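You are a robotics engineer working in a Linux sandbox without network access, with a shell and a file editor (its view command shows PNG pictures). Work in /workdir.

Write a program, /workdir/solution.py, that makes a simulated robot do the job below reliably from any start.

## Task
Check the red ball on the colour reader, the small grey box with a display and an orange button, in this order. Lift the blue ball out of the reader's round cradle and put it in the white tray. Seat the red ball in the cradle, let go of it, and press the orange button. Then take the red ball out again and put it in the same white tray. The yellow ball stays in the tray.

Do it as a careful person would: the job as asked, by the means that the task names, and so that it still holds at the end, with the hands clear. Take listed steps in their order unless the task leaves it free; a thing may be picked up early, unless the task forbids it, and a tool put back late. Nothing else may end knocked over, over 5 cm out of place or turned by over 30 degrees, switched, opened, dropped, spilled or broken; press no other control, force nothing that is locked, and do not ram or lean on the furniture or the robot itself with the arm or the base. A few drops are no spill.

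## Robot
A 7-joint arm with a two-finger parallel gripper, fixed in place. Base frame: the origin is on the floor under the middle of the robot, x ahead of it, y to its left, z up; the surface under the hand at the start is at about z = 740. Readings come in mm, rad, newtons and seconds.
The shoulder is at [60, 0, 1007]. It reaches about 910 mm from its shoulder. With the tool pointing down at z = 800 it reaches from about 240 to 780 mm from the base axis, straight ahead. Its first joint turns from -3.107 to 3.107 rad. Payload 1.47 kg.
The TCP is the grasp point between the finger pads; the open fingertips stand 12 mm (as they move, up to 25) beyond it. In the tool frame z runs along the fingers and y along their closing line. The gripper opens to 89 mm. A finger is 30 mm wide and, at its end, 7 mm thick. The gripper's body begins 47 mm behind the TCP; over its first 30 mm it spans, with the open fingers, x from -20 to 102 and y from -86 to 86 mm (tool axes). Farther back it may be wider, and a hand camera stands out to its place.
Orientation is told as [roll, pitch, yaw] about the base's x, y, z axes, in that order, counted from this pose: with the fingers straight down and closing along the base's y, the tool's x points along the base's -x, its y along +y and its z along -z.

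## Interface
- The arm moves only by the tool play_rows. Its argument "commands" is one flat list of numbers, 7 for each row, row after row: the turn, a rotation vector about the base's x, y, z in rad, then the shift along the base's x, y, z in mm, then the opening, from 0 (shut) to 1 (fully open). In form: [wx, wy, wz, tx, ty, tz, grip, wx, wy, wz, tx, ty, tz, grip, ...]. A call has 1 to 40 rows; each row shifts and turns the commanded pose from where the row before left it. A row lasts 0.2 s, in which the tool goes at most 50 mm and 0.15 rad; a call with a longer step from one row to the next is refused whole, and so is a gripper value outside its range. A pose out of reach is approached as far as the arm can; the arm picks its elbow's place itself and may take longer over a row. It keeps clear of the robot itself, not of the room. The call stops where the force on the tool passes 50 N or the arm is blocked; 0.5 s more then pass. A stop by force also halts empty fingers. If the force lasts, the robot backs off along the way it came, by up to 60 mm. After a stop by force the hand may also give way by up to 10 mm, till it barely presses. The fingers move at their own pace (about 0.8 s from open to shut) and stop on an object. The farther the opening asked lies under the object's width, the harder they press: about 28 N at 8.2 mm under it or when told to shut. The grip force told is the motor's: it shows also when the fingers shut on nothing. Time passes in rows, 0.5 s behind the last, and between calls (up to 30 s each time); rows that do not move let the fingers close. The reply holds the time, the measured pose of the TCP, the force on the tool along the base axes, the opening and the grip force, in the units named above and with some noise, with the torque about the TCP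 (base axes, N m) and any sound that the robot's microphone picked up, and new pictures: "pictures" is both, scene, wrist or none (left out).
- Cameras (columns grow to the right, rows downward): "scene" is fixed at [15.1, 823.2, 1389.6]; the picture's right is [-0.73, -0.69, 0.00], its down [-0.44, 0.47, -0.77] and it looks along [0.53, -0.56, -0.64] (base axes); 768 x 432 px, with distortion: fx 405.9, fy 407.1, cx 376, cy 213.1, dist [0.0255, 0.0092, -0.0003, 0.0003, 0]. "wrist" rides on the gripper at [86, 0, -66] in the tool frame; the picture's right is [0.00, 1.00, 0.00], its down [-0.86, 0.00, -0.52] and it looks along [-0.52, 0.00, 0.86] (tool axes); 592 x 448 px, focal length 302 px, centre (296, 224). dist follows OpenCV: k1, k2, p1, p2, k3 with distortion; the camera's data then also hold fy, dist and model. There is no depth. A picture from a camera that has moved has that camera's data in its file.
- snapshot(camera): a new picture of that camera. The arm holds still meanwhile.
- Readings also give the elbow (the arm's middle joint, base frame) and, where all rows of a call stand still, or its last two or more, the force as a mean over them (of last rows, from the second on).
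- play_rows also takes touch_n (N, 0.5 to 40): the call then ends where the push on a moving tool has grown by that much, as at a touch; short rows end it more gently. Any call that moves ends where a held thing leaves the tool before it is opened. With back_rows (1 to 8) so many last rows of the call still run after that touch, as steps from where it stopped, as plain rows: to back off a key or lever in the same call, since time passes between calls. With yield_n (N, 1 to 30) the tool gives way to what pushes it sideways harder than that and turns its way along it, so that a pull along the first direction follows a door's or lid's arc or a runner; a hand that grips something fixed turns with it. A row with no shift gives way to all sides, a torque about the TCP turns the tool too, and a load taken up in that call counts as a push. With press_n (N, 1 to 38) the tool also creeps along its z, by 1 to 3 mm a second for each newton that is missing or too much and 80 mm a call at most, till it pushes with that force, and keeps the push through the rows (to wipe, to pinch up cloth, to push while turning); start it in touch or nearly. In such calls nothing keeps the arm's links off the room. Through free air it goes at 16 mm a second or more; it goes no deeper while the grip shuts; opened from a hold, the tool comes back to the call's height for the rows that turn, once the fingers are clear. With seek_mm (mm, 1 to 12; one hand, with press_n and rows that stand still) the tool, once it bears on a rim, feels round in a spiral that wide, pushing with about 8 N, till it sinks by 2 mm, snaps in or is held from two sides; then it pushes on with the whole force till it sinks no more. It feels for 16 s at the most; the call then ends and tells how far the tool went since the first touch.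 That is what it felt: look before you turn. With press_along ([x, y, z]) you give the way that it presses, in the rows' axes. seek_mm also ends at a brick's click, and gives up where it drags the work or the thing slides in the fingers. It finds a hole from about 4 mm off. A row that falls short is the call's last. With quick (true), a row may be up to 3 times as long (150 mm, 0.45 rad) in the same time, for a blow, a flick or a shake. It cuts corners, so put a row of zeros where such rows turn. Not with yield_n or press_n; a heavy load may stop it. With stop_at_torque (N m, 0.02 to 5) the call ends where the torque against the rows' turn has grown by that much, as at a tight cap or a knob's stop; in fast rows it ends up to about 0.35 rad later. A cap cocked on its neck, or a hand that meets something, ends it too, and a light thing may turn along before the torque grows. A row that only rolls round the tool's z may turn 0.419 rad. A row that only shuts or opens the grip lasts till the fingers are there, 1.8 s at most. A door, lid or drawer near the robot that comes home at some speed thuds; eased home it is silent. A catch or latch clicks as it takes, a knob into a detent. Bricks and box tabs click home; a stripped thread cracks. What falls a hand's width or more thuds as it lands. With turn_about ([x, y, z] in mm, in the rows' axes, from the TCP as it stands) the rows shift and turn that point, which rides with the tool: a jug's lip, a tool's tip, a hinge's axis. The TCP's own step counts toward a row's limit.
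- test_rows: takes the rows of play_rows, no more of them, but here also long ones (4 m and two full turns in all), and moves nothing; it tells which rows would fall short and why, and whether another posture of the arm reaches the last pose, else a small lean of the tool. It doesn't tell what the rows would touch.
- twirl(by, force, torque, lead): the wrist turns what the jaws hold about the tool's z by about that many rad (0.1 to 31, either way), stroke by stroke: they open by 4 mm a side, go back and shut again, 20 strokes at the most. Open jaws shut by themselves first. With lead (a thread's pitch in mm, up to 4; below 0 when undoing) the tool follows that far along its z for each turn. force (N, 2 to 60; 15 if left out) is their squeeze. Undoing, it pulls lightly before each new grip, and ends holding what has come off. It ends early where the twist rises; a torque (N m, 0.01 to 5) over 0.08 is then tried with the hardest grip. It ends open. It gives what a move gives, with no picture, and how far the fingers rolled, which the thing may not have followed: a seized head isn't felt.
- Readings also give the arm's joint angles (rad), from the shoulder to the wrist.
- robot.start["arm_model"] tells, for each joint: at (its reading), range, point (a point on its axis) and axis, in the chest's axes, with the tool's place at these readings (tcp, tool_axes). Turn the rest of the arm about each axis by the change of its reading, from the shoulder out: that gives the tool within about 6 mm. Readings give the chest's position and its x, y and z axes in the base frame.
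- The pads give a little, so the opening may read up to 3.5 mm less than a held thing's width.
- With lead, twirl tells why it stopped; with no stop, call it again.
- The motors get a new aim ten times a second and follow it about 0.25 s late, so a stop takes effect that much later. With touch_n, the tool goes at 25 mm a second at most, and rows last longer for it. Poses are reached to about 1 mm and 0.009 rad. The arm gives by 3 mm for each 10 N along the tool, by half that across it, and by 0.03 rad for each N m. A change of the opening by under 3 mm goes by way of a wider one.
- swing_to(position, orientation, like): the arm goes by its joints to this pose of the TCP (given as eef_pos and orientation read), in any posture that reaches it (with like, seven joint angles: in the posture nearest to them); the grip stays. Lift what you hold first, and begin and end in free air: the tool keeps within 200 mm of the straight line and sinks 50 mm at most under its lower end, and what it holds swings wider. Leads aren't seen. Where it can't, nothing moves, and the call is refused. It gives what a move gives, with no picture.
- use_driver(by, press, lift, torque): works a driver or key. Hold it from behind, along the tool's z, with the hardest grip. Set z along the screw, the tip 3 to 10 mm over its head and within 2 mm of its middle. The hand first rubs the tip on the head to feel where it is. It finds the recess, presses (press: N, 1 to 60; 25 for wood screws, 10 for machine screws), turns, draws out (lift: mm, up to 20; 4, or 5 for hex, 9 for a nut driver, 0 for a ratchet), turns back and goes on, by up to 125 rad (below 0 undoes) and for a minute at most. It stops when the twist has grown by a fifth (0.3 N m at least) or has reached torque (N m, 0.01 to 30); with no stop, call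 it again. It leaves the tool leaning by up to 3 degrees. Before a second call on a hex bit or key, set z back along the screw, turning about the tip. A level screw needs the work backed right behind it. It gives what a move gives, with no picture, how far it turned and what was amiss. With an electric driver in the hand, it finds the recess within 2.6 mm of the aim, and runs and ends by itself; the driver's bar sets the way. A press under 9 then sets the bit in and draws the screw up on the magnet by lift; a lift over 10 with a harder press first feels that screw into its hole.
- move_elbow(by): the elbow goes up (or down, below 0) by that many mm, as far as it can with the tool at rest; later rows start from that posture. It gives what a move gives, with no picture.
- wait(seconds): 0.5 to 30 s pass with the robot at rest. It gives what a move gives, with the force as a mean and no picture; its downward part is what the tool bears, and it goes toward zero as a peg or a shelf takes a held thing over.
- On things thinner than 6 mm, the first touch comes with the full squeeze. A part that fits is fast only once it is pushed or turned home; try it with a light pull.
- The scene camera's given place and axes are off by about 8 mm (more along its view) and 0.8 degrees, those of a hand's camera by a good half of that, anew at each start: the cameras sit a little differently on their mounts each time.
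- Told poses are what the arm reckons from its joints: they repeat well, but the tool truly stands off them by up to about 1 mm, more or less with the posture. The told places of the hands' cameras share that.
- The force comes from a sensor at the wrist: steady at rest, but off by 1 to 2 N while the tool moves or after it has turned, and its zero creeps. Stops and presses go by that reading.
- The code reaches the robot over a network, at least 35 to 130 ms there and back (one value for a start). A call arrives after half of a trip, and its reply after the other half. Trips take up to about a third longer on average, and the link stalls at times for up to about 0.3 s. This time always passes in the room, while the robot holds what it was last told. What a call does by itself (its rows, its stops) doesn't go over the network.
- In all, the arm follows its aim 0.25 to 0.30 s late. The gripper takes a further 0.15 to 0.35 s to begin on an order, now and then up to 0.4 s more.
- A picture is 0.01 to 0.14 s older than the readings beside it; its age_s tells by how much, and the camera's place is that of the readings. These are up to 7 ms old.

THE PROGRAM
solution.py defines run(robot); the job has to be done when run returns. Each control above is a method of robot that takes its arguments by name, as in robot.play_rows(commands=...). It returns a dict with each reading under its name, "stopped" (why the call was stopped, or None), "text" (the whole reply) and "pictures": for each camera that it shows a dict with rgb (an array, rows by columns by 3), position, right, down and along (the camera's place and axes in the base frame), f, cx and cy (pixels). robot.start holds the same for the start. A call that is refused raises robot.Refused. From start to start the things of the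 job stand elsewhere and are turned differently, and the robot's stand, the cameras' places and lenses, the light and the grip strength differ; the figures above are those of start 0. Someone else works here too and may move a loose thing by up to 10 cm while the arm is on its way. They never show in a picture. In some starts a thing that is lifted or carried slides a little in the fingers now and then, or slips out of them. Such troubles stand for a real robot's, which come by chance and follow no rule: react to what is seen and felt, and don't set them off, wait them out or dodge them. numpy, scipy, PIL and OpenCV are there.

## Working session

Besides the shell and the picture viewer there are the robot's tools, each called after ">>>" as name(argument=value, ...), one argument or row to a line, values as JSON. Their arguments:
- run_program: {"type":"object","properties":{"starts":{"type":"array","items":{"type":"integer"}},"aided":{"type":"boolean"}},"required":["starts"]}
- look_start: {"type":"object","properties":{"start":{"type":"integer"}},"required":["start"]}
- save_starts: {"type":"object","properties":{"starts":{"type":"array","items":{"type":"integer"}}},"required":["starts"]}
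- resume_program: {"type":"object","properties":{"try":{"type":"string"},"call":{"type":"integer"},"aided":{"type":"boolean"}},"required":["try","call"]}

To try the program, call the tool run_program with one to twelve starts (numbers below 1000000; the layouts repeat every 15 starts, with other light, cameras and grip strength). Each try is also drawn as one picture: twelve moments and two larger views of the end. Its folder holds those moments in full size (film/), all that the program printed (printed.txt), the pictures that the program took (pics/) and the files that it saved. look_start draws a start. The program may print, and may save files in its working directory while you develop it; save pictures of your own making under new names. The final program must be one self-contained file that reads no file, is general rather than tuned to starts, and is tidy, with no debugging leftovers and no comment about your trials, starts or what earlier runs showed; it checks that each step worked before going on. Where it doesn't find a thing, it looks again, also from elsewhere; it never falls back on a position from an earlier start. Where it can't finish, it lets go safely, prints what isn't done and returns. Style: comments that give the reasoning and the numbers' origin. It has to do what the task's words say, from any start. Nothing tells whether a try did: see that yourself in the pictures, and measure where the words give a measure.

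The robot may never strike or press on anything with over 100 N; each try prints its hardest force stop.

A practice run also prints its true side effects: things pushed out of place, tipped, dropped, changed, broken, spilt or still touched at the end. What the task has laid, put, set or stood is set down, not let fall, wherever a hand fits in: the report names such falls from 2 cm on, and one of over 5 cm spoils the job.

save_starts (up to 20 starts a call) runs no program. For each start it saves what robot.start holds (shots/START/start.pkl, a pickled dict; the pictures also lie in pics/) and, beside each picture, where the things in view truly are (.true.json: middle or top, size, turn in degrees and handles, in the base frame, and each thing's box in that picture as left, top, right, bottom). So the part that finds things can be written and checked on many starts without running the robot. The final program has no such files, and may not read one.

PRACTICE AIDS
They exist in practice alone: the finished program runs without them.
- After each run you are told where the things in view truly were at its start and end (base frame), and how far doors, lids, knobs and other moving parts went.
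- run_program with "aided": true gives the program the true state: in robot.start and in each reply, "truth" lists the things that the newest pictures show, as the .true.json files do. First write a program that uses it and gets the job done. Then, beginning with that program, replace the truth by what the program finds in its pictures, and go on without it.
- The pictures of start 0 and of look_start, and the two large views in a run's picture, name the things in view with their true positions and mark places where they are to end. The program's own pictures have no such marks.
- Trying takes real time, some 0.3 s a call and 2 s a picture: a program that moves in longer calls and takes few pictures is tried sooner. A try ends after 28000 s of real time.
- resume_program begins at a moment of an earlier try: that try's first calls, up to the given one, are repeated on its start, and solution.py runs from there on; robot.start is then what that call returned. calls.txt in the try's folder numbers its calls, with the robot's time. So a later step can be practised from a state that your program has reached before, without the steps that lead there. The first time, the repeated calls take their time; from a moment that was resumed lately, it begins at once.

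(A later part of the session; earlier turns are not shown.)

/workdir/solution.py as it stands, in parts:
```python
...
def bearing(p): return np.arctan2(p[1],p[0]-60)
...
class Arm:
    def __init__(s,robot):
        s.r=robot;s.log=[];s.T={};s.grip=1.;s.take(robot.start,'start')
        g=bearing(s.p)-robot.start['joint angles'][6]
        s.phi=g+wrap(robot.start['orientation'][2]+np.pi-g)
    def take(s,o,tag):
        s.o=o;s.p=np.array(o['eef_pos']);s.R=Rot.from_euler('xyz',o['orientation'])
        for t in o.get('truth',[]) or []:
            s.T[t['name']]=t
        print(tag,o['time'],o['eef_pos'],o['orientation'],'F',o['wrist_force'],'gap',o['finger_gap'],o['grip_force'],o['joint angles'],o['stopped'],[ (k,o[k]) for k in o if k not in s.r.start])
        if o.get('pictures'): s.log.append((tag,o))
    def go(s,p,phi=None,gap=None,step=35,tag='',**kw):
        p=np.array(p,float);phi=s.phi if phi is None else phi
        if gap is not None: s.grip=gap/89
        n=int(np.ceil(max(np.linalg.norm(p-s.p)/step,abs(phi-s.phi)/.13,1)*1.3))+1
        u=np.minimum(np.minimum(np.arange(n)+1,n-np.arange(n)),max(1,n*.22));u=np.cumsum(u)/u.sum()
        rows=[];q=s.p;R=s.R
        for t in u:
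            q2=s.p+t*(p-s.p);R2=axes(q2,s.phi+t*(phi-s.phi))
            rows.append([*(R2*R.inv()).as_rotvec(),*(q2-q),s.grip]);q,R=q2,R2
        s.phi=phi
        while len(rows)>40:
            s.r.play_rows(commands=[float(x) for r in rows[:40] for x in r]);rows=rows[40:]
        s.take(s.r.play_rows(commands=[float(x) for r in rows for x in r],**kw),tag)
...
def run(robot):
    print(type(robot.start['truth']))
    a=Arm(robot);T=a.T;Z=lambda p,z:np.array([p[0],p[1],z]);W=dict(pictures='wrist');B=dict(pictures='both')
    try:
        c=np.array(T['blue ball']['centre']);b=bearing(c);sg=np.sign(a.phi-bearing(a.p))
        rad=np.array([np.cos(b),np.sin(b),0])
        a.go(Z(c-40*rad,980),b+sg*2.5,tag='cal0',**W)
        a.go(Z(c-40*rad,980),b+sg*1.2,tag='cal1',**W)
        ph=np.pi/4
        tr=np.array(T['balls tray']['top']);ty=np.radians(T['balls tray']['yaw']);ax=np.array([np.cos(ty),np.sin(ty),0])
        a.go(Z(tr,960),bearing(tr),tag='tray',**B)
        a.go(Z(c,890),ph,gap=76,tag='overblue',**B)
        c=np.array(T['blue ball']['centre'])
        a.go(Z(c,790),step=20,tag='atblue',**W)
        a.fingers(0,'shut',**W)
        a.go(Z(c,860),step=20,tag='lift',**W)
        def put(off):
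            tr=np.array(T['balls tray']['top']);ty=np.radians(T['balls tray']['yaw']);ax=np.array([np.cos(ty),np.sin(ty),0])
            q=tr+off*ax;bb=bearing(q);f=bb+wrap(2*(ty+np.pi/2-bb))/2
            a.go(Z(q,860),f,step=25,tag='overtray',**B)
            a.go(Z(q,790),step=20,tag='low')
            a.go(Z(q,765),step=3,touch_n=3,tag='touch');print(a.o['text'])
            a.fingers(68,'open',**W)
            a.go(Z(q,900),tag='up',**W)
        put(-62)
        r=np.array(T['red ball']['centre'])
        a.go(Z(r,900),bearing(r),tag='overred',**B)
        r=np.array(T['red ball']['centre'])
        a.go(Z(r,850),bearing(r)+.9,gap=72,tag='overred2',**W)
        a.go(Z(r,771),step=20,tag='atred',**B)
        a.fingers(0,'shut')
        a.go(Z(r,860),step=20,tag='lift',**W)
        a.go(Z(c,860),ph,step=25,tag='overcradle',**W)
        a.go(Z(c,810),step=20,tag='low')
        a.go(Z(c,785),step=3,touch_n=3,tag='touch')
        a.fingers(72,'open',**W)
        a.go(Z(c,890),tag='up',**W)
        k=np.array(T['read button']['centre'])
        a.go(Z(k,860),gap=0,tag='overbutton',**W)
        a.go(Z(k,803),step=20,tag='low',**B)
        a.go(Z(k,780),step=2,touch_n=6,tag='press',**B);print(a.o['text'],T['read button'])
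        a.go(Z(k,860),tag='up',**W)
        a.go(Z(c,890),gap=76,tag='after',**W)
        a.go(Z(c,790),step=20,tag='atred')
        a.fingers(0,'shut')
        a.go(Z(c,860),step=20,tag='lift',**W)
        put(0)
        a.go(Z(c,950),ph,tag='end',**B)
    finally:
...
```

>>> run_program(
  starts=[0,3,11],
  aided=true,
)

```text
start 0: the program crashed; ended at 72 s after 30 calls; force stops 0; side effects: reader was pushed out of place; red ball is still touched; picture: runs/003_start0/film.png
truly, at the start (base frame, mm): blue ball middle [551.0, 297.0, 788.0], turned -45.0 degrees; balls tray top [416.0, 586.0, 743.0], turned -80.0 degrees; red ball middle [699.0, 178.0, 766.0], turned -45.0 degrees; colour reader cradle top [551.0, 297.0, 762.0], turned -45.0 degrees; read button middle [527.0, 228.0, 764.0], slid to -0.0 (shut 0.0, open 2.0); colour reader middle [543.0, 288.0, 777.0], turned -45.0 degrees; yellow ball middle [445.0, 524.0, 770.0], turned -80.0 degrees; main keyboard grave key middle [711.0, 80.0, 757.0], slid to -0.0 (shut 0.0, open 4.0); main keyboard tab key middle [706.0, 61.0, 757.0], slid to -0.0 (shut 0.0, open 4.0); main keyboard first control key middle [676.0, 13.0, 757.0], slid to -0.0 (shut 0.0, open 4.0); main keyboard escape key middle [724.0, 104.0, 757.0], slid to -0.0 (shut 0.0, open 4.0); main keyboard caps lock key middle [699.0, 44.0, 757.0], slid to -0.0 (shut 0.0, open 4.0); main keyboard first shift key middle [694.0, 25.0, 757.0], slid to -0.0 (shut 0.0, open 4.0); main keyboard digit one key middle [727.0, 71.0, 757.0], slid to -0.0 (shut 0.0, open 4.0); main keyboard letter q key middle [727.0, 50.0, 757.0], slid to -0.0 (shut 0.0, open 4.0); main keyboard first system key middle [697.0, 1.0, 757.0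], slid to -0.0 (shut 0.0, open 4.0)
truly, at the end (base frame, mm): blue ball middle [410.0, 657.0, 823.0], turned -85.0 degrees; red ball middle [552.0, 298.0, 837.0], turned -66.0 degrees; colour reader cradle top [410.0, 658.0, 797.0], turned -78.0 degrees; read button middle [352.0, 613.0, 799.0], slid to -0.0 (shut 0.0, open 2.0); programming lead square plug middle [772.0, 383.0, 745.0], turned 138.0 degrees; spare mouse second button middle [747.0, 450.0, 764.0], slid to -0.0 (shut 0.0, open 1.0); yellow ball middle [445.0, 524.0, 770.0], turned -80.0 degrees; spare mouse middle [735.0, 478.0, 758.0], turned -129.0 degrees; main keyboard grave key middle [711.0, 80.0, 757.0], slid to -0.0 (shut 0.0, open 4.0); spare mouse main button middle [765.0, 472.0, 764.0], slid to -0.0 (shut 0.0, open 1.0); main keyboard tab key middle [706.0, 61.0, 757.0], slid to -0.0 (shut 0.0, open 4.0); sensor cable plug middle [820.0, 365.0, 743.0], turned 55.0 degrees; main keyboard caps lock key middle [699.0, 44.0, 757.0], slid to -0.0 (shut 0.0, open 4.0); main keyboard first shift key middle [694.0, 25.0, 757.0], slid to -0.0 (shut 0.0, open 4.0); main keyboard first control key middle [676.0, 13.0, 757.0], slid to -0.0 (shut 0.0, open 4.0); balls tray middle [416.0, 586.0, 757.0], turned -80.0 degrees
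truly, parts that move: read button slides from 0 (shut) to 2 (open) mm: -0 at the start, -0 to -0 on the way, -0 at the end; main keyboard grave key slides from 0 (shut) to 4 (open) mm: -0 at the start, -0 to -0 on the way, -0 at the end; main keyboard tab key slides from 0 (shut) to 4 (open) mm: -0 at the start, -0 to -0 on the way, -0 at the end; main keyboard first control key slides from 0 (shut) to 4 (open) mm: -0 at the start, -0 to -0 on the way, -0 at the end; main keyboard escape key slides from 0 (shut) to 4 (open) mm: -0 at the start, -0 to -0 on the way, -0 at the end; main keyboard caps lock key slides from 0 (shut) to 4 (open) mm: -0 at the start, -0 to -0 on the way, -0 at the end; main keyboard first shift key slides from 0 (shut) to 4 (open) mm: -0 at the start, -0 to -0 on the way, -0 at the end; main keyboard digit one key slides from 0 (shut) to 4 (open) mm: -0 at the start, -0 to -0 on the way, -0 at the end
e tool changed by as much as was asked; the commanded pose now lies on the row's line, as far along as the tool got")]
time: 60.9
eef_pos: [352.0, 612.9, 823.6]
orientation: [0.0, 0.011, -2.353]
wrist_force: [-0.1, -0.2, 3.3]
wrist_torque: [-0.08, 0.0, -0.01]
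finger_gap: 0.0
grip_force: 22.3
joint angles: [1.415, 0.942, -0.492, 1.138, 0.429, 1.148, 0.14]
elbow: [126.0, 257.0, 1142.1]
joints allow a turn about the tool's z of: [3.142, -3.491]
chest position: [0.0, -0.1, 1007.0]
chest axes: [[1.0, 0.0, 0.0], [0.0, 1.0, 0.0001], [0.0, -0.0001, 1.0]]
stopped in row 7: the force on the tool changed by as much as was asked; the commanded pose now lies on the row's line, as far along as the tool got {'name': 'read button', 'centre': [349.0, 608.0, 799.0], 'handles': [[349.0, 608.0, 801.0]], 'moves': 'slides', 'axis': [0.0, 0.0, -1.0], 'now': -0.0, 'shut_open': [0.0, 2.0]}
up 62.3 [348.5, 608.0, 858.5] [0.0, 0.002, -2.353] F [0.2, -0.1, 0.2] gap 0.0 20.5 [1.417, 0.885, -0.497, 1.133, 0.405, 1.215, 0.15] None [("joints allow a turn about the tool's z of", [3.142, -3.491]), ('heard', 'click')]
after 65.9 [551.5, 296.8, 890.4] [-0.004, -0.003, -2.358] F [-0.2, 0.4, -0.2] gap 76.0 0.0 [1.1, 0.513, -0.672, 1.696, 0.361, 1.065, -0.473] None [("joints allow a turn about the tool's z of", [3.84, -2.793])]
atred 68.2 [550.8, 296.2, 789.3] [0.006, -0.005, -2.358] F [-0.1, 0.1, 0.1] gap 76.0 0.1 [1.059, 0.668, -0.597, 1.772, 0.471, 0.853, -0.539] None [("joints allow a turn about the tool's z of", [3.84, -3.316])]
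shut 70.5 [550.6, 296.5, 789.4] [0.006, -0.005, -2.358] F [-0.4, 0.1, 0.3] gap 51.6 28.2 [1.059, 0.667, -0.597, 1.773, 0.471, 0.852, -0.539] None [('mean force', [-0.31, 0.22, -0.02]), ("joints allow a turn about the tool's z of", [3.84, -3.316])]
lift 72.4 [551.3, 297.7, 860.4] [-0.004, 0.005, -2.358] F [-0.2, 0.0, 0.0] gap 51.6 28.1 [1.108, 0.553, -0.672, 1.737, 0.407, 0.99, -0.501] None [("joints allow a turn about the tool's z of", [3.84, -2.793])]
Traceback (most recent call last):
  File "solution.py", line 88, in run
    put(0)
    ~~~^^^
  File "solution.py", line 59, in put
    tr=np.array(T['balls tray']['top']);ty=np.radians(T['balls tray']['yaw']);ax=np.array([np.cos(ty),np.sin(ty),0])
                ~~~~~~~~~~~~~~~^^^^^^^
KeyError: 'top'

start 3: the program crashed; ended at 7 s after 2 calls; force stops 0; side effects: none; picture: runs/003_start3/film.png
truly, at the start (base frame, mm): blue ball middle [516.0, 333.0, 788.0], turned -45.0 degrees; balls tray top [463.0, 511.0, 743.0], turned -117.0 degrees; red ball middle [663.0, 213.0, 766.0], turned -45.0 degrees; colour reader cradle top [516.0, 333.0, 762.0], turned -45.0 degrees; read button middle [492.0, 263.0, 764.0], slid to -0.0 (shut 0.0, open 2.0); main keyboard first control key middle [641.0, 48.0, 757.0], slid to -0.0 (shut 0.0, open 4.0); main keyboard first system key middle [662.0, 37.0, 757.0], slid to -0.0 (shut 0.0, open 4.0); main keyboard first shift key middle [658.0, 60.0, 757.0], slid to -0.0 (shut 0.0, open 4.0); main keyboard first alt key middle [682.0, 25.0, 757.0], slid to -0.0 (shut 0.0, open 4.0); main keyboard caps lock key middle [663.0, 79.0, 757.0], slid to -0.0 (shut 0.0, open 4.0); main keyboard letter z key middle [685.0, 45.0, 757.0], slid to -0.0 (shut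 0.0, open 4.0); main keyboard letter a key middle [686.0, 66.0, 757.0], slid to -0.0 (shut 0.0, open 4.0); main keyboard letter x key middle [702.0, 36.0, 757.0], slid to -0.0 (shut 0.0, open 4.0); main keyboard tab key middle [670.0, 97.0, 757.0], slid to -0.0 (shut 0.0, open 4.0); main keyboard letter s key middle [703.0, 57.0, 757.0], slid to -0.0 (shut 0.0, open 4.0); main keyboard letter c key middle [719.0, 27.0, 757.0], slid to -0.0 (shut 0.0, open 4.0)
truly, at the end (base frame, mm): blue ball middle [516.0, 333.0, 788.0], turned -45.0 degrees; balls tray top [463.0, 511.0, 743.0], turned -117.0 degrees; red ball middle [663.0, 213.0, 766.0], turned -45.0 degrees; colour reader cradle top [516.0, 333.0, 762.0], turned -45.0 degrees; read button middle [492.0, 263.0, 764.0], slid to -0.0 (shut 0.0, open 2.0); colour reader middle [507.0, 324.0, 777.0], turned -45.0 degrees; yellow ball middle [449.0, 444.0, 770.0], turned -117.0 degrees; balls tray middle [463.0, 511.0, 757.0], turned -117.0 degrees; main keyboard escape key middle [688.0, 139.0, 757.0], slid to -0.0 (shut 0.0, open 4.0); main keyboard grave key middle [675.0, 116.0, 757.0], slid to -0.0 (shut 0.0, open 4.0); spare mouse second button middle [711.0, 485.0, 764.0], slid to -0.0 (shut 0.0, open 1.0); main keyboard tab key middle [670.0, 97.0, 757.0], slid to -0.0 (shut 0.0, open 4.0); programming lead square plug middle [737.0, 418.0, 745.0], turned 138.0 degrees; main keyboard caps lock key middle [663.0, 79.0, 757.0], slid to -0.0 (shut 0.0, open 4.0); spare mouse wheel middle [721.0, 496.0, 764.0], turned to -0.0 degrees (shut 0.0, open 360.0); spare mouse middle [699.0, 513.0, 758.0], turned -129.0 degrees
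truly, parts that move: read button slides from 0 (shut) to 2 (open) mm: -0 at the start, -0 to -0 on the way, -0 at the end; main keyboard first control key slides from 0 (shut) to 4 (open) mm: -0 at the start, -0 to -0 on the way, -0 at the end; main keyboard first system key slides from 0 (shut) to 4 (open) mm: -0 at the start, -0 to -0 on the way, -0 at the end; main keyboard first shift key slides from 0 (shut) to 4 (open) mm: -0 at the start, -0 to -0 on the way, -0 at the end; main keyboard first alt key slides from 0 (shut) to 4 (open) mm: -0 at the start, -0 to -0 on the way, -0 at the end; main keyboard caps lock key slides from 0 (shut) to 4 (open) mm: -0 at the start, -0 to -0 on the way, -0 at the end; main keyboard letter z key slides from 0 (shut) to 4 (open) mm: -0 at the start, -0 to -0 on the way, -0 at the end; main keyboard letter a key slides from 0 (shut) to 4 (open) mm: -0 at the start, -0 to -0 on the way, -0 at the end
<class 'list'>
start 0.0 [458.3, -65.3, 987.6] [0.0, 0.0, 0.002] F [0.0, 0.0, 0.0] gap 88.8 0.0 [-1.702, -0.92, 1.141, 2.159, 0.81, 1.51, 2.299] None []
cal0 3.6 [483.1, 310.6, 980.5] [0.0, 0.005, 1.269] F [0.2, 0.0, -0.1] gap 88.8 0.0 [-1.372, -0.894, 1.508, 1.717, 0.887, 1.529, 1.918] None [("joints allow a turn about the tool's z of", [1.222, -5.411])]
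cal1 7.3 [483.4, 308.9, 980.1] [0.002, -0.008, 2.572] F [0.0, -0.3, -0.1] gap 88.8 0.1 [-1.374, -0.67, 1.662, 1.745, 0.688, 1.384, 0.728] None [("joints allow a turn about the tool's z of", [2.618, -4.189])]
Traceback (most recent call last):
  File "solution.py", line 51, in run
    tr=np.array(T['balls tray']['top']);ty=np.radians(T['balls tray']['yaw']);ax=np.array([np.cos(ty),np.sin(ty),0])
                ~~~~~~~~~~~~~~~^^^^^^^
KeyError: 'top'

start 11: the program crashed; ended at 6 s after 2 calls; force stops 0; side effects: none; picture: runs/003_start11/film.png
truly, at the start (base frame, mm): blue ball middle [622.0, 297.0, 788.0], turned -45.0 degrees; balls tray top [511.0, 533.0, 743.0], turned -46.0 degrees; red ball middle [769.0, 178.0, 766.0], turned -45.0 degrees; colour reader cradle top [622.0, 297.0, 762.0], turned -45.0 degrees; read button middle [598.0, 228.0, 764.0], slid to -0.0 (shut 0.0, open 2.0); colour reader middle [613.0, 288.0, 777.0], turned -45.0 degrees; yellow ball middle [570.0, 498.0, 770.0], turned -46.0 degrees
truly, at the end (base frame, mm): blue ball middle [622.0, 297.0, 788.0], turned -45.0 degrees; balls tray top [511.0, 533.0, 743.0], turned -46.0 degrees; red ball middle [769.0, 178.0, 766.0], turned -45.0 degrees; colour reader cradle top [622.0, 297.0, 762.0], turned -45.0 degrees; read button middle [598.0, 228.0, 764.0], slid to -0.0 (shut 0.0, open 2.0); colour reader middle [613.0, 288.0, 777.0], turned -45.0 degrees; yellow ball middle [570.0, 498.0, 770.0], turned -46.0 degrees; main keyboard escape key middle [794.0, 104.0, 757.0], slid to -0.0 (shut 0.0, open 4.0); balls tray middle [511.0, 533.0, 757.0], turned -46.0 degrees; main keyboard grave key middle [782.0, 80.0, 757.0], slid to -0.0 (shut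 0.0, open 4.0); spare mouse second button middle [817.0, 450.0, 764.0], slid to -0.0 (shut 0.0, open 1.0); programming lead square plug middle [843.0, 383.0, 745.0], turned 138.0 degrees; main keyboard tab key middle [777.0, 61.0, 757.0], slid to -0.0 (shut 0.0, open 4.0); main keyboard digit one key middle [798.0, 71.0, 757.0], slid to -0.0 (shut 0.0, open 4.0); main keyboard caps lock key middle [769.0, 44.0, 757.0], slid to -0.0 (shut 0.0, open 4.0); spare mouse middle [805.0, 478.0, 758.0], turned -129.0 degrees
truly, parts that move: read button slides from 0 (shut) to 2 (open) mm: -0 at the start, -0 to -0 on the way, -0 at the end; main keyboard escape key slides from 0 (shut) to 4 (open) mm: -0 at the start, -0 to -0 on the way, -0 at the end; main keyboard grave key slides from 0 (shut) to 4 (open) mm: -0 at the start, -0 to -0 on the way, -0 at the end; spare mouse second button slides from 0 (shut) to 1 (open) mm: -0 at the start, -0 to -0 on the way, -0 at the end; main keyboard tab key slides from 0 (shut) to 4 (open) mm: -0 at the start, -0 to -0 on the way, -0 at the end; main keyboard digit one key slides from 0 (shut) to 4 (open) mm: -0 at the start, -0 to -0 on the way, -0 at the end; spare mouse wheel turns from 0 (shut) to 360 (open) degrees: -0 at the start, -0 to -0 on the way, -0 at the end; main keyboard caps lock key slides from 0 (shut) to 4 (open) mm: -0 at the start, -0 to -0 on the way, -0 at the end
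<class 'list'>
start 0.0 [392.9, 244.0, 1080.6] [0.0, 0.0, 0.0] F [0.0, 0.0, 0.0] gap 88.7 0.1 [0.777, -0.225, -0.127, 1.951, -0.028, 1.414, -2.484] None []
cal0 2.6 [587.0, 277.9, 980.2] [0.004, 0.003, -0.155] F [0.1, 0.2, 0.3] gap 88.7 0.1 [0.627, 0.435, -0.187, 1.435, 0.087, 1.281, -2.553] None [("joints allow a turn about the tool's z of", [5.934, -0.524])]
cal1 6.3 [586.6, 278.4, 980.3] [-0.005, 0.0, -1.453] F [-0.2, 0.1, -0.1] gap 88.7 0.1 [0.777, 0.459, -0.382, 1.422, 0.175, 1.299, -1.307] None [("joints allow a turn about the tool's z of", [4.712, -1.92])]
Traceback (most recent call last):
  File "solution.py", line 51, in run
    tr=np.array(T['balls tray']['top']);ty=np.radians(T['balls tray']['yaw']);ax=np.array([np.cos(ty),np.sin(ty),0])
                ~~~~~~~~~~~~~~~^^^^^^^
KeyError: 'top'
```

```bash
cd /workdir; ls runs/003_start0 runs/003_start0/*/ | head -70; sed 's/\[("joints allow[^)]*)//' runs/003_start0/printed.txt | cut -c1-190 | head -12
```

```text
runs/003_start0:
calls.txt
film
film.png
log.pkl
pics
printed.txt
solution.py

runs/003_start0/film/:
00_0s.png
01_6s.png
02_12s.png
03_19s.png
04_29s.png
05_34s.png
06_46s.png
07_52s.png
08_59s.png
09_61s.png
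10_72s.png
11_72s.png

runs/003_start0/pics/:
000_scene.json
000_scene.png
000_wrist.json
000_wrist.png
001_wrist.json
001_wrist.png
002_wrist.json
002_wrist.png
004_scene.json
004_scene.png
004_wrist.json
004_wrist.png
005_scene.json
005_scene.png
005_wrist.json
005_wrist.png
006_wrist.json
006_wrist.png
007_wrist.json
007_wrist.png
008_wrist.json
008_wrist.png
010_scene.json
010_scene.png
010_wrist.json
010_wrist.png
013_wrist.json
013_wrist.png
014_wrist.json
014_wrist.png
016_scene.json
016_scene.png
016_wrist.json
016_wrist.png
017_wrist.json
017_wrist.png
018_scene.json
018_scene.png
018_wrist.json
018_wrist.png
020_wrist.json
020_wrist.png
021_wrist.json
021_wrist.png
025_wrist.json
025_wrist.png
<class 'list'>
start 0.0 [413.7, 207.0, 1032.1] [0.0, 0.0, 0.002] F [0.0, 0.0, 0.0] gap 88.8 0.1 [1.052, -0.264, -0.466, 2.094, -0.122, 1.285, -2.508] None []
cal0 2.0 [517.6, 276.0, 980.2] [0.004, 0.0, -0.1] F [-0.3, -0.2, -0.5] gap 88.8 0.0 [0.991, 0.23, -0.501, 1.747, 0.122, 1.192, -2.585] None ]
cal1 5.6 [516.2, 275.7, 979.9] [-0.007, -0.002, -1.399] F [-1.1, 2.2, -1.5] gap 88.8 0.1 [1.122, 0.255, -0.649, 1.742, 0.164, 1.206, -1.314] None ]
tray 9.0 [416.0, 586.4, 959.8] [0.007, 0.087, -2.114] F [-2.1, 3.2, -2.2] gap 88.8 0.1 [1.319, 0.81, -0.557, 0.995, 0.405, 1.342, -0.173] None ]
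overblue 12.4 [551.0, 296.9, 889.9] [-0.005, 0.003, -2.353] F [-1.9, 3.0, -2.2] gap 76.0 0.1 [1.138, 0.522, -0.717, 1.705, 0.393, 1.059, -0.499] None ]
atblue 14.7 [550.6, 297.0, 790.0] [0.0, 0.0, -2.36] F [-2.0, 3.4, -2.2] gap 76.0 0.1 [1.087, 0.677, -0.632, 1.773, 0.511, 0.859, -0.564] None ]
shut 16.8 [550.8, 297.0, 790.3] [0.0, 0.002, -2.36] F [-2.3, 3.3, -1.8] gap 54.8 28.0 [1.087, 0.677, -0.632, 1.773, 0.511, 0.859, -0.564] None [('mean force', [-1.98, 3.31, -2.08]), ("joints
lift 18.6 [551.0, 297.1, 859.5] [0.0, 0.002, -2.351] F [-2.3, 3.3, -4.8] gap 54.8 28.1 [1.14, 0.569, -0.71, 1.737, 0.431, 0.997, -0.524] None ]
overtray 23.5 [405.2, 646.9, 859.0] [-0.141, 0.11, -2.972] F [-1.7, 3.7, -4.2] gap 54.8 27.9 [1.395, 1.028, -0.635, 0.976, 0.6, 1.112, 0.665] None ]
low 25.3 [404.9, 651.8, 823.3] [-0.103, 0.11, -2.969] F [-4.1, 4.6, 30.6] gap 55.2 28.0 [1.365, 1.124, -0.609, 0.883, 0.579, 1.119, 0.702] None ]
touch 26.4 [405.3, 652.6, 824.9] [-0.124, 0.113, -2.969] F [-0.2, 0.3, 1.0] gap 54.8 27.2 [1.37, 1.098, -0.597, 0.927, 0.579, 1.082, 0.688] stopped in row 2: the force on the tool changed by
```

View /workdir/runs/003_start0/film.png

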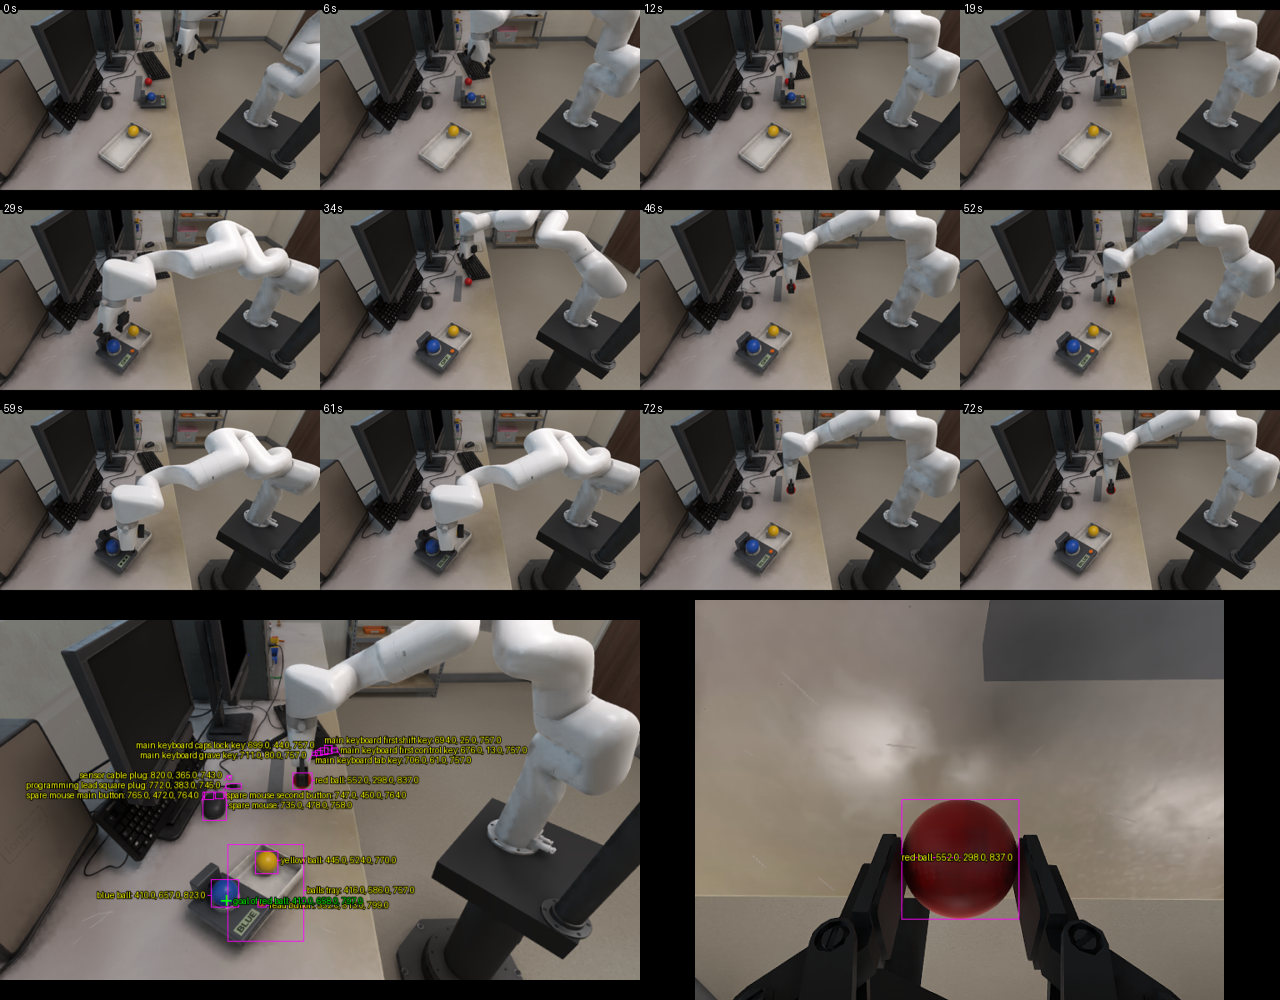

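```bash
cd /workdir; cat > z.py <<'E'
import pickle,json,sys,numpy as np,cv2
L=pickle.load(open('runs/003_start0/log.pkl','rb'))
print([t for t,o in L])
seen=set()
for t,o in L:
    for th in o['truth']:
        k=(th['name'],'centre' in th)
        if k not in seen and 'key' not in th['name']: seen.add(k);print(t,{a:b for a,b in th.items() if a in('name','centre','size','yaw','foot_top_z')})
D={}
for t,o in L: D.setdefault(t,o)
g=lambda t:D[t]['pictures']['wrist']['rgb']
im=np.vstack([np.hstack([g('cal1'),g('tray'),g('overblue')]),np.hstack([g('shut'),g('overred'),g('overred2')])])
cv2.imwrite('pics/z.png',im[...,::-1])
E
python3 z.py
```

```text
['start', 'cal0', 'cal1', 'tray', 'overblue', 'atblue', 'shut', 'lift', 'overtray', 'open', 'up', 'overred', 'overred2', 'atred', 'lift', 'overcradle', 'open', 'up', 'overbutton', 'low', 'press', 'up', 'after', 'lift']
start {'name': 'blue ball', 'centre': [551.0, 297.0, 788.0], 'size': [52.0, 52.0, 52.0], 'yaw': -45.0, 'foot_top_z': [762.0, 814.0]}
start {'name': 'balls tray', 'size': [198.0, 118.0], 'yaw': -80.0}
start {'name': 'red ball', 'centre': [699.0, 178.0, 766.0], 'size': [52.0, 52.0, 52.0], 'yaw': -45.0, 'foot_top_z': [727.0, 805.0]}
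start {'name': 'colour reader cradle', 'size': [54.0, 54.0], 'yaw': -45.0}
start {'name': 'read button', 'centre': [527.0, 228.0, 764.0]}
start {'name': 'colour reader', 'centre': [543.0, 288.0, 777.0], 'size': [100.0, 145.0, 75.0], 'yaw': -45.0, 'foot_top_z': [740.0, 815.0]}
start {'name': 'yellow ball', 'centre': [445.0, 524.0, 770.0], 'size': [52.0, 52.0, 52.0], 'yaw': -80.0, 'foot_top_z': [744.0, 796.0]}
cal0 {'name': 'spare mouse second button', 'centre': [747.0, 450.0, 764.0]}
cal0 {'name': 'programming lead square plug', 'centre': [772.0, 383.0, 745.0], 'size': [12.0, 11.0, 45.0], 'yaw': 138.0, 'foot_top_z': [740.0, 751.0]}
cal0 {'name': 'spare mouse', 'centre': [735.0, 478.0, 758.0], 'size': [62.0, 112.0, 36.0], 'yaw': -129.0, 'foot_top_z': [740.0, 776.0]}
tray {'name': 'balls tray', 'centre': [416.0, 586.0, 757.0], 'size': [210.0, 130.0, 35.0], 'yaw': -80.0, 'foot_top_z': [740.0, 775.0]}
overblue {'name': 'spare mouse main button', 'centre': [765.0, 472.0, 764.0]}
overblue {'name': 'sensor cable plug', 'centre': [820.0, 365.0, 743.0], 'size': [10.0, 7.0, 14.0], 'yaw': 55.0, 'foot_top_z': [740.0, 747.0]}
overtray {'name': 'link lead second plug', 'centre': [280.0, 795.0, 744.0], 'size': [16.0, 8.0, 45.0], 'yaw': -152.0, 'foot_top_z': [740.0, 748.0]}
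```

View /workdir/pics/z.png

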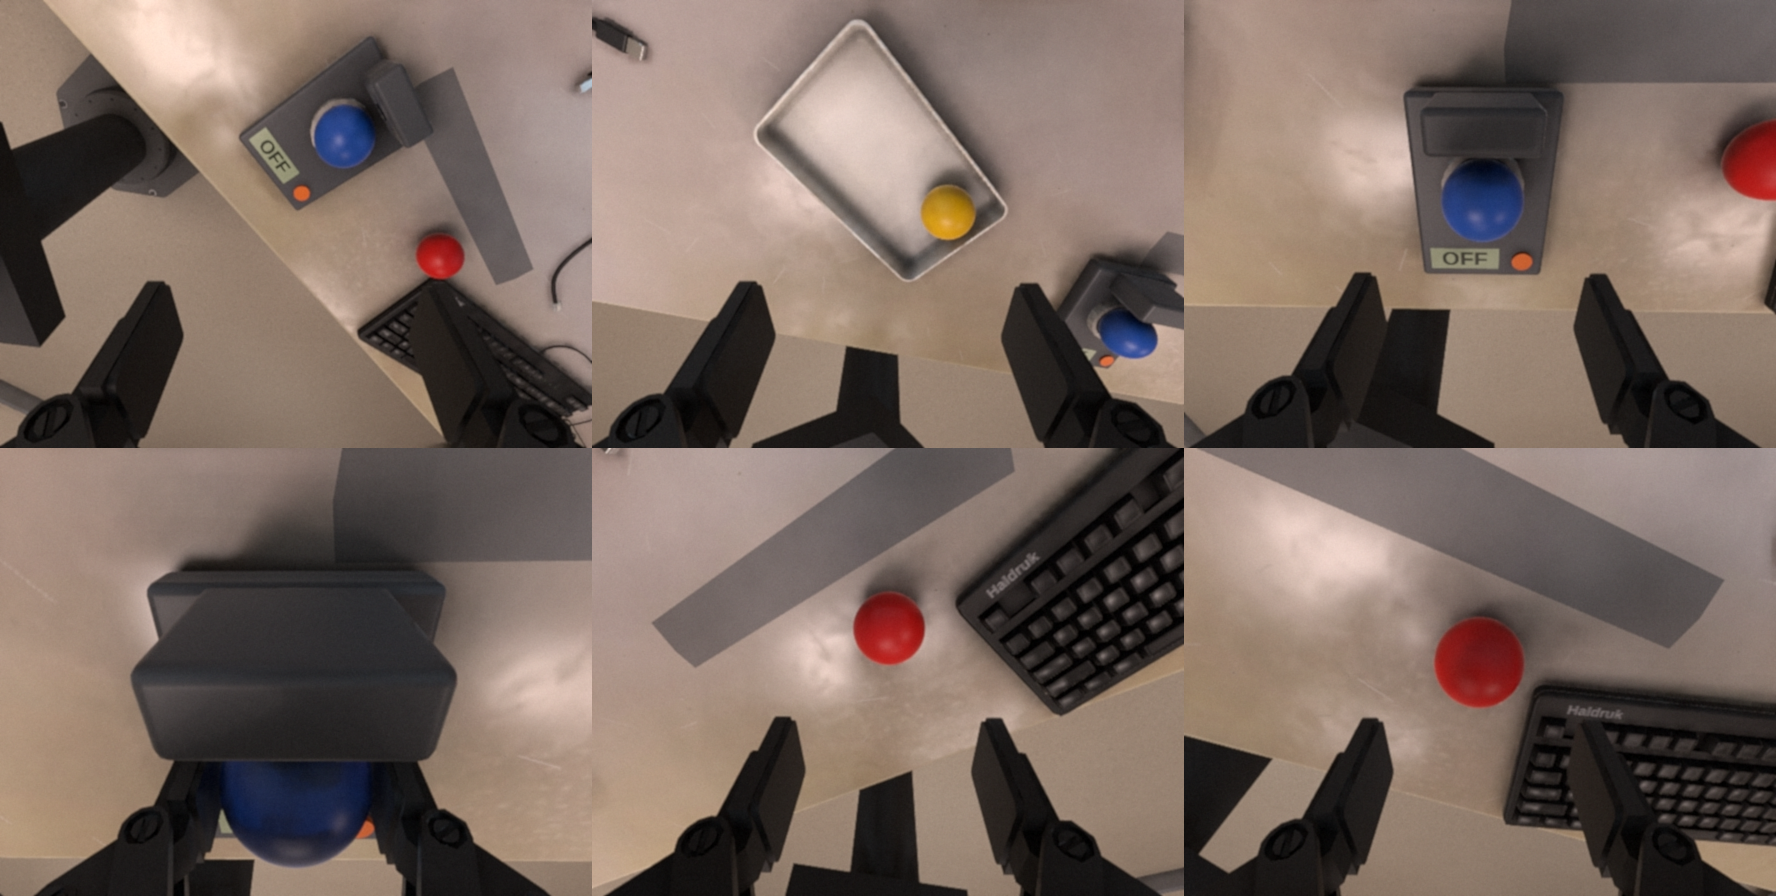

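```bash
cd /workdir; python3 - <<'E'
s=open('solution.py').read()
s=s.replace("""            s.T[t['name']]=t
""","""            if 'top' in t: t['centre']=t['top']
            s.T[t['name']]=t
""").replace("['top'])","['centre'])")
s=s.replace("""        print(tag,o['time'],o['eef_pos'],o['orientation'],'F',o['wrist_force'],'gap',o['finger_gap'],o['grip_force'],o['joint angles'],o['stopped'],[ (k,o[k]) for k in o if k not in s.r.start])
""","""        print(tag,o['time'],o['eef_pos'],'err',(s.p-s.want).round(1),'F',o['wrist_force'],'gap',o['finger_gap'],o['grip_force'],(o['stopped'] or '')[:60],o.get('heard',''),{t['name'][:3]+t['name'][-1]:[int(x) for x in t['centre']] for t in o.get('truth',[]) if t['name'] in('red ball','blue ball','balls tray','colour reader cradle','yellow ball')} if o.get('pictures') else '',file=open('log.txt','a'))
""")
s=s.replace("s.r=robot;","s.r=robot;s.want=np.array(robot.start['eef_pos']);").replace("        s.phi=phi\n","        s.phi=phi;s.want=p\n")
s=s.replace("Z(c,790)","Z(c,799)").replace("Z(r,771)","Z(r,777)").replace("bearing(r)+.9","bearing(r)+1.2").replace("Z(c,810)","Z(c,815)").replace("Z(q,790)","Z(q,800)")
s=s.replace(";print(a.o['text'],T['read button'])","").replace(";print(a.o['text'])","").replace("    print(type(robot.start['truth']))\n","")
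s=s.replace("""        put(-62)
""","""        put(-62)
        if abs(robot.start['eef_pos'][0]-413.7)<.2:
            a.go(Z(c,880),ph,gap=44,tag='empty',**W);a.go(Z(c,808));a.go(Z(c,785),step=1,touch_n=2,tag='ring44');a.go(Z(c,860))
            d=c+[70,-70,0]
            a.go(Z(d,860))
            for g in (0,44,52,70):
                a.go(Z(d,775),ph+np.pi/2,gap=g) if g else (a.go(Z(d,860),ph+np.pi/2,gap=0),a.go(Z(d,775)))
                a.go(Z(d,750),step=1,touch_n=2,tag=f'desk{g}')
            a.go(Z(d,880))
""")
s=s.replace("""        a.go(Z(c,815)""","""        c=np.array(T['colour reader cradle']['centre'])
        a.go(Z(c,860));a.go(Z(c,815)""")
open('solution.py','w').write(s)
E
```

```text
(no output)
```

>>> run_program(
  starts=[0,3,11,17],
  aided=true,
)

```text
start 0: the program ran to its end; ended at 129 s after 52 calls; force stops 0; side effects: none; picture: runs/004_start0/film.png
truly, at the start (base frame, mm): blue ball middle [551.0, 297.0, 788.0], turned -45.0 degrees; balls tray top [416.0, 586.0, 743.0], turned -80.0 degrees; red ball middle [699.0, 178.0, 766.0], turned -45.0 degrees; colour reader cradle top [551.0, 297.0, 762.0], turned -45.0 degrees; read button middle [527.0, 228.0, 764.0], slid to -0.0 (shut 0.0, open 2.0); colour reader middle [543.0, 288.0, 777.0], turned -45.0 degrees; yellow ball middle [445.0, 524.0, 770.0], turned -80.0 degrees; main keyboard grave key middle [711.0, 80.0, 757.0], slid to -0.0 (shut 0.0, open 4.0); main keyboard tab key middle [706.0, 61.0, 757.0], slid to -0.0 (shut 0.0, open 4.0); main keyboard first control key middle [676.0, 13.0, 757.0], slid to -0.0 (shut 0.0, open 4.0); main keyboard escape key middle [724.0, 104.0, 757.0], slid to -0.0 (shut 0.0, open 4.0); main keyboard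 caps lock key middle [699.0, 44.0, 757.0], slid to -0.0 (shut 0.0, open 4.0); main keyboard first shift key middle [694.0, 25.0, 757.0], slid to -0.0 (shut 0.0, open 4.0); main keyboard digit one key middle [727.0, 71.0, 757.0], slid to -0.0 (shut 0.0, open 4.0); main keyboard letter q key middle [727.0, 50.0, 757.0], slid to -0.0 (shut 0.0, open 4.0); main keyboard first system key middle [697.0, 1.0, 757.0], slid to -0.0 (shut 0.0, open 4.0)
truly, at the end (base frame, mm): blue ball middle [405.0, 664.0, 770.0], turned -78.0 degrees; balls tray top [416.0, 589.0, 743.0], turned -80.0 degrees; red ball middle [415.0, 589.0, 770.0], turned -119.0 degrees; colour reader cradle top [552.0, 297.0, 762.0], turned -45.0 degrees; read button middle [528.0, 228.0, 764.0], slid to -0.0 (shut 0.0, open 2.0); colour reader middle [543.0, 288.0, 777.0], turned -45.0 degrees; yellow ball middle [453.0, 520.0, 770.0], turned -83.0 degrees; spare mouse second button middle [747.0, 450.0, 764.0], slid to -0.0 (shut 0.0, open 1.0); programming lead square plug middle [772.0, 383.0, 745.0], turned 138.0 degrees; main keyboard escape key middle [724.0, 104.0, 757.0], slid to -0.0 (shut 0.0, open 4.0); spare mouse middle [735.0, 478.0, 758.0], turned -129.0 degrees; main keyboard grave key middle [711.0, 80.0, 757.0], slid to -0.0 (shut 0.0, open 4.0); spare mouse main button middle [765.0, 472.0, 764.0], slid to -0.0 (shut 0.0, open 1.0); main keyboard tab key middle [706.0, 61.0, 757.0], slid to -0.0 (shut 0.0, open 4.0); main keyboard digit one key middle [727.0, 71.0, 757.0], slid to -0.0 (shut 0.0, open 4.0); sensor cable plug middle [820.0, 365.0, 743.0], turned 55.0 degrees
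truly, parts that move: read button slides from 0 (shut) to 2 (open) mm: -0 at the start, -0 to 1.6 on the way, -0 at the end; main keyboard grave key slides from 0 (shut) to 4 (open) mm: -0 at the start, -0 to -0 on the way, -0 at the end; main keyboard tab key slides from 0 (shut) to 4 (open) mm: -0 at the start, -0 to -0 on the way, -0 at the end; main keyboard first control key slides from 0 (shut) to 4 (open) mm: -0 at the start, -0 to -0 on the way, -0 at the end; main keyboard escape key slides from 0 (shut) to 4 (open) mm: -0 at the start, -0 to -0 on the way, -0 at the end; main keyboard caps lock key slides from 0 (shut) to 4 (open) mm: -0 at the start, -0 to -0 on the way, -0 at the end; main keyboard first shift key slides from 0 (shut) to 4 (open) mm: -0 at the start, -0 to -0 on the way, -0 at the end; main keyboard digit one key slides from 0 (shut) to 4 (open) mm: -0 at the start, -0 to -0 on the way, -0 at the end

start 3: the program ran to its end; ended at 86 s after 37 calls; force stops 0; side effects: none; picture: runs/004_start3/film.png
truly, at the start (base frame, mm): blue ball middle [516.0, 333.0, 788.0], turned -45.0 degrees; balls tray top [463.0, 511.0, 743.0], turned -117.0 degrees; red ball middle [663.0, 213.0, 766.0], turned -45.0 degrees; colour reader cradle top [516.0, 333.0, 762.0], turned -45.0 degrees; read button middle [492.0, 263.0, 764.0], slid to -0.0 (shut 0.0, open 2.0); main keyboard first control key middle [641.0, 48.0, 757.0], slid to -0.0 (shut 0.0, open 4.0); main keyboard first system key middle [662.0, 37.0, 757.0], slid to -0.0 (shut 0.0, open 4.0); main keyboard first shift key middle [658.0, 60.0, 757.0], slid to -0.0 (shut 0.0, open 4.0); main keyboard first alt key middle [682.0, 25.0, 757.0], slid to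 -0.0 (shut 0.0, open 4.0); main keyboard caps lock key middle [663.0, 79.0, 757.0], slid to -0.0 (shut 0.0, open 4.0); main keyboard letter z key middle [685.0, 45.0, 757.0], slid to -0.0 (shut 0.0, open 4.0); main keyboard letter a key middle [686.0, 66.0, 757.0], slid to -0.0 (shut 0.0, open 4.0); main keyboard letter x key middle [702.0, 36.0, 757.0], slid to -0.0 (shut 0.0, open 4.0); main keyboard tab key middle [670.0, 97.0, 757.0], slid to -0.0 (shut 0.0, open 4.0); main keyboard letter s key middle [703.0, 57.0, 757.0], slid to -0.0 (shut 0.0, open 4.0); main keyboard letter c key middle [719.0, 27.0, 757.0], slid to -0.0 (shut 0.0, open 4.0)
truly, at the end (base frame, mm): blue ball middle [503.0, 589.0, 770.0], turned -117.0 degrees; balls tray top [468.0, 522.0, 743.0], turned -117.0 degrees; red ball middle [466.0, 519.0, 770.0], turned -160.0 degrees; colour reader cradle top [517.0, 333.0, 762.0], turned -45.0 degrees; read button middle [493.0, 263.0, 764.0], slid to -0.0 (shut 0.0, open 2.0); colour reader middle [508.0, 324.0, 777.0], turned -45.0 degrees; yellow ball middle [455.0, 445.0, 770.0], turned -120.0 degrees; balls tray middle [468.0, 522.0, 757.0], turned -117.0 degrees; spare mouse second button middle [711.0, 485.0, 764.0], slid to -0.0 (shut 0.0, open 1.0); programming lead square plug middle [737.0, 418.0, 745.0], turned 138.0 degrees; spare mouse wheel middle [721.0, 496.0, 764.0], turned to -0.0 degrees (shut 0.0, open 360.0); spare mouse middle [699.0, 513.0, 758.0], turned -129.0 degrees; main keyboard escape key middle [688.0, 139.0, 757.0], slid to -0.0 (shut 0.0, open 4.0); spare mouse main button middle [729.0, 508.0, 764.0], slid to -0.0 (shut 0.0, open 1.0); main keyboard grave key middle [675.0, 116.0, 757.0], slid to -0.0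 (shut 0.0, open 4.0); main keyboard tab key middle [670.0, 97.0, 757.0], slid to -0.0 (shut 0.0, open 4.0)
truly, parts that move: read button slides from 0 (shut) to 2 (open) mm: -0 at the start, -0 to 1.6 on the way, -0 at the end; main keyboard first control key slides from 0 (shut) to 4 (open) mm: -0 at the start, -0 to -0 on the way, -0 at the end; main keyboard first system key slides from 0 (shut) to 4 (open) mm: -0 at the start, -0 to -0 on the way, -0 at the end; main keyboard first shift key slides from 0 (shut) to 4 (open) mm: -0 at the start, -0 to -0 on the way, -0 at the end; main keyboard first alt key slides from 0 (shut) to 4 (open) mm: -0 at the start, -0 to -0 on the way, -0 at the end; main keyboard caps lock key slides from 0 (shut) to 4 (open) mm: -0 at the start, -0 to -0 on the way, -0 at the end; main keyboard letter z key slides from 0 (shut) to 4 (open) mm: -0 at the start, -0 to -0 on the way, -0 at the end; main keyboard letter a key slides from 0 (shut) to 4 (open) mm: -0 at the start, -0 to -0 on the way, -0 at the end

start 11: the program ran to its end; ended at 86 s after 37 calls; force stops 0; side effects: none; picture: runs/004_start11/film.png
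truly, at the start (base frame, mm): blue ball middle [622.0, 297.0, 788.0], turned -45.0 degrees; balls tray top [511.0, 533.0, 743.0], turned -46.0 degrees; red ball middle [769.0, 178.0, 766.0], turned -45.0 degrees; colour reader cradle top [622.0, 297.0, 762.0], turned -45.0 degrees; read button middle [598.0, 228.0, 764.0], slid to -0.0 (shut 0.0, open 2.0); colour reader middle [613.0, 288.0, 777.0], turned -45.0 degrees; yellow ball middle [570.0, 498.0, 770.0], turned -46.0 degrees
truly, at the end (base frame, mm): blue ball middle [456.0, 590.0, 770.0], turned -45.0 degrees; balls tray top [509.0, 536.0, 743.0], turned -46.0 degrees; red ball middle [509.0, 536.0, 770.0], turned -85.0 degrees; colour reader cradle top [623.0, 297.0, 762.0], turned -45.0 degrees; read button middle [599.0, 228.0, 764.0], slid to -0.0 (shut 0.0, open 2.0); colour reader middle [614.0, 289.0, 777.0], turned -45.0 degrees; yellow ball middle [578.0, 499.0, 770.0], turned -49.0 degrees; spare mouse second button middle [817.0, 450.0, 764.0], slid to -0.0 (shut 0.0, open 1.0); programming lead square plug middle [843.0, 383.0, 745.0], turned 138.0 degrees; main keyboard escape key middle [794.0, 104.0, 757.0], slid to -0.0 (shut 0.0, open 4.0); spare mouse middle [805.0, 478.0, 758.0], turned -129.0 degrees; main keyboard grave key middle [782.0, 80.0, 757.0], slid to -0.0 (shut 0.0, open 4.0); balls tray middle [509.0, 536.0, 757.0], turned -46.0 degrees; spare mouse main button middle [836.0, 472.0, 764.0], slid to -0.0 (shut 0.0, open 1.0); main keyboard tab key middle [777.0, 61.0, 757.0], slid to -0.0 (shut 0.0, open 4.0); main keyboard digit one key middle [798.0, 71.0, 757.0], slid to -0.0 (shut 0.0, open 4.0)
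truly, parts that move: read button slides from 0 (shut) to 2 (open) mm: -0 at the start, -0 to 1.5 on the way, -0 at the end; main keyboard escape key slides from 0 (shut) to 4 (open) mm: -0 at the start, -0 to -0 on the way, -0 at the end; main keyboard grave key slides from 0 (shut) to 4 (open) mm: -0 at the start, -0 to -0 on the way, -0 at the end; spare mouse second button slides from 0 (shut) to 1 (open) mm: -0 at the start, -0 to -0 on the way, -0 at the end; main keyboard tab key slides from 0 (shut) to 4 (open) mm: -0 at the start, -0 to -0 on the way, -0 at the end; main keyboard digit one key slides from 0 (shut) to 4 (open) mm: -0 at the start, -0 to -0 on the way, -0 at the end; spare mouse wheel turns from 0 (shut) to 360 (open) degrees: -0 at the start, -0 to -0 on the way, -0 at the end; main keyboard caps lock key slides from 0 (shut) to 4 (open) mm: -0 at the start, -0 to -0 on the way, -0 at the end

start 17: the program ran to its end; ended at 87 s after 37 calls; force stops 0; side effects: none; picture: runs/004_start17/film.png
truly, at the start (base frame, mm): blue ball middle [516.0, 262.0, 788.0], turned -45.0 degrees; balls tray top [415.0, 526.0, 743.0], turned -41.0 degrees; red ball middle [663.0, 143.0, 766.0], turned -45.0 degrees; colour reader cradle top [516.0, 262.0, 762.0], turned -45.0 degrees; read button middle [492.0, 193.0, 764.0], slid to -0.0 (shut 0.0, open 2.0); colour reader middle [507.0, 253.0, 777.0], turned -45.0 degrees; yellow ball middle [476.0, 495.0, 770.0], turned -41.0 degrees; balls tray middle [415.0, 526.0, 757.0], turned -41.0 degrees; spare monitor screen middle [750.0, 514.0, 1083.0], turned to -0.0 degrees (shut 0.0, open 14.0)
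truly, at the end (base frame, mm): colour reader cradle top [516.0, 262.0, 762.0], turned -45.0 degrees; read button middle [492.0, 193.0, 764.0], slid to -0.0 (shut 0.0, open 2.0); colour reader middle [508.0, 253.0, 777.0], turned -45.0 degrees; yellow ball middle [476.0, 504.0, 770.0], turned -38.0 degrees; spare mouse second button middle [711.0, 414.0, 764.0], slid to -0.0 (shut 0.0, open 1.0); programming lead square plug middle [737.0, 348.0, 745.0], turned 138.0 degrees; spare mouse wheel middle [721.0, 425.0, 764.0], turned to -0.0 degrees (shut 0.0, open 360.0); main keyboard escape key middle [688.0, 68.0, 757.0], slid to -0.0 (shut 0.0, open 4.0); spare mouse middle [699.0, 443.0, 758.0], turned -129.0 degrees; main keyboard grave key middle [676.0, 45.0, 757.0], slid to -0.0 (shut 0.0, open 4.0); spare mouse main button middle [730.0, 437.0, 764.0], slid to -0.0 (shut 0.0, open 1.0); main keyboard tab key middle [670.0, 26.0, 757.0], slid to -0.0 (shut 0.0, open 4.0); sensor cable plug middle [785.0, 329.0, 743.0], turned 55.0 degrees; main keyboard digit one key middle [692.0, 36.0, 757.0], slid to -0.0 (shut 0.0, open 4.0); main keyboard caps lock key middle [663.0, 8.0, 757.0], slid to -0.0 (shut 0.0, open 4.0); main keyboard function one key middle [722.0, 50.0, 757.0], slid to -0.0 (shut 0.0, open 4.0)
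truly, parts that move: read button slides from 0 (shut) to 2 (open) mm: -0 at the start, -0 to 1.5 on the way, -0 at the end; spare monitor screen turns from 0 (shut) to 14 (open) degrees: -0 at the start, -0 to -0 on the way, -0 at the end; main keyboard escape key slides from 0 (shut) to 4 (open) mm: -0 at the start, -0 to -0 on the way, -0 at the end; main keyboard grave key slides from 0 (shut) to 4 (open) mm: -0 at the start, -0 to -0 on the way, -0 at the end; spare mouse second button slides from 0 (shut) to 1 (open) mm: -0 at the start, -0 to -0 on the way, -0 at the end; main keyboard tab key slides from 0 (shut) to 4 (open) mm: -0 at the start, -0 to -0 on the way, -0 at the end; main keyboard digit one key slides from 0 (shut) to 4 (open) mm: -0 at the start, -0 to -0 on the way, -0 at the end; spare mouse wheel turns from 0 (shut) to 360 (open) degrees: -0 at the start, -0 to -0 on the way, -0 at the end
```

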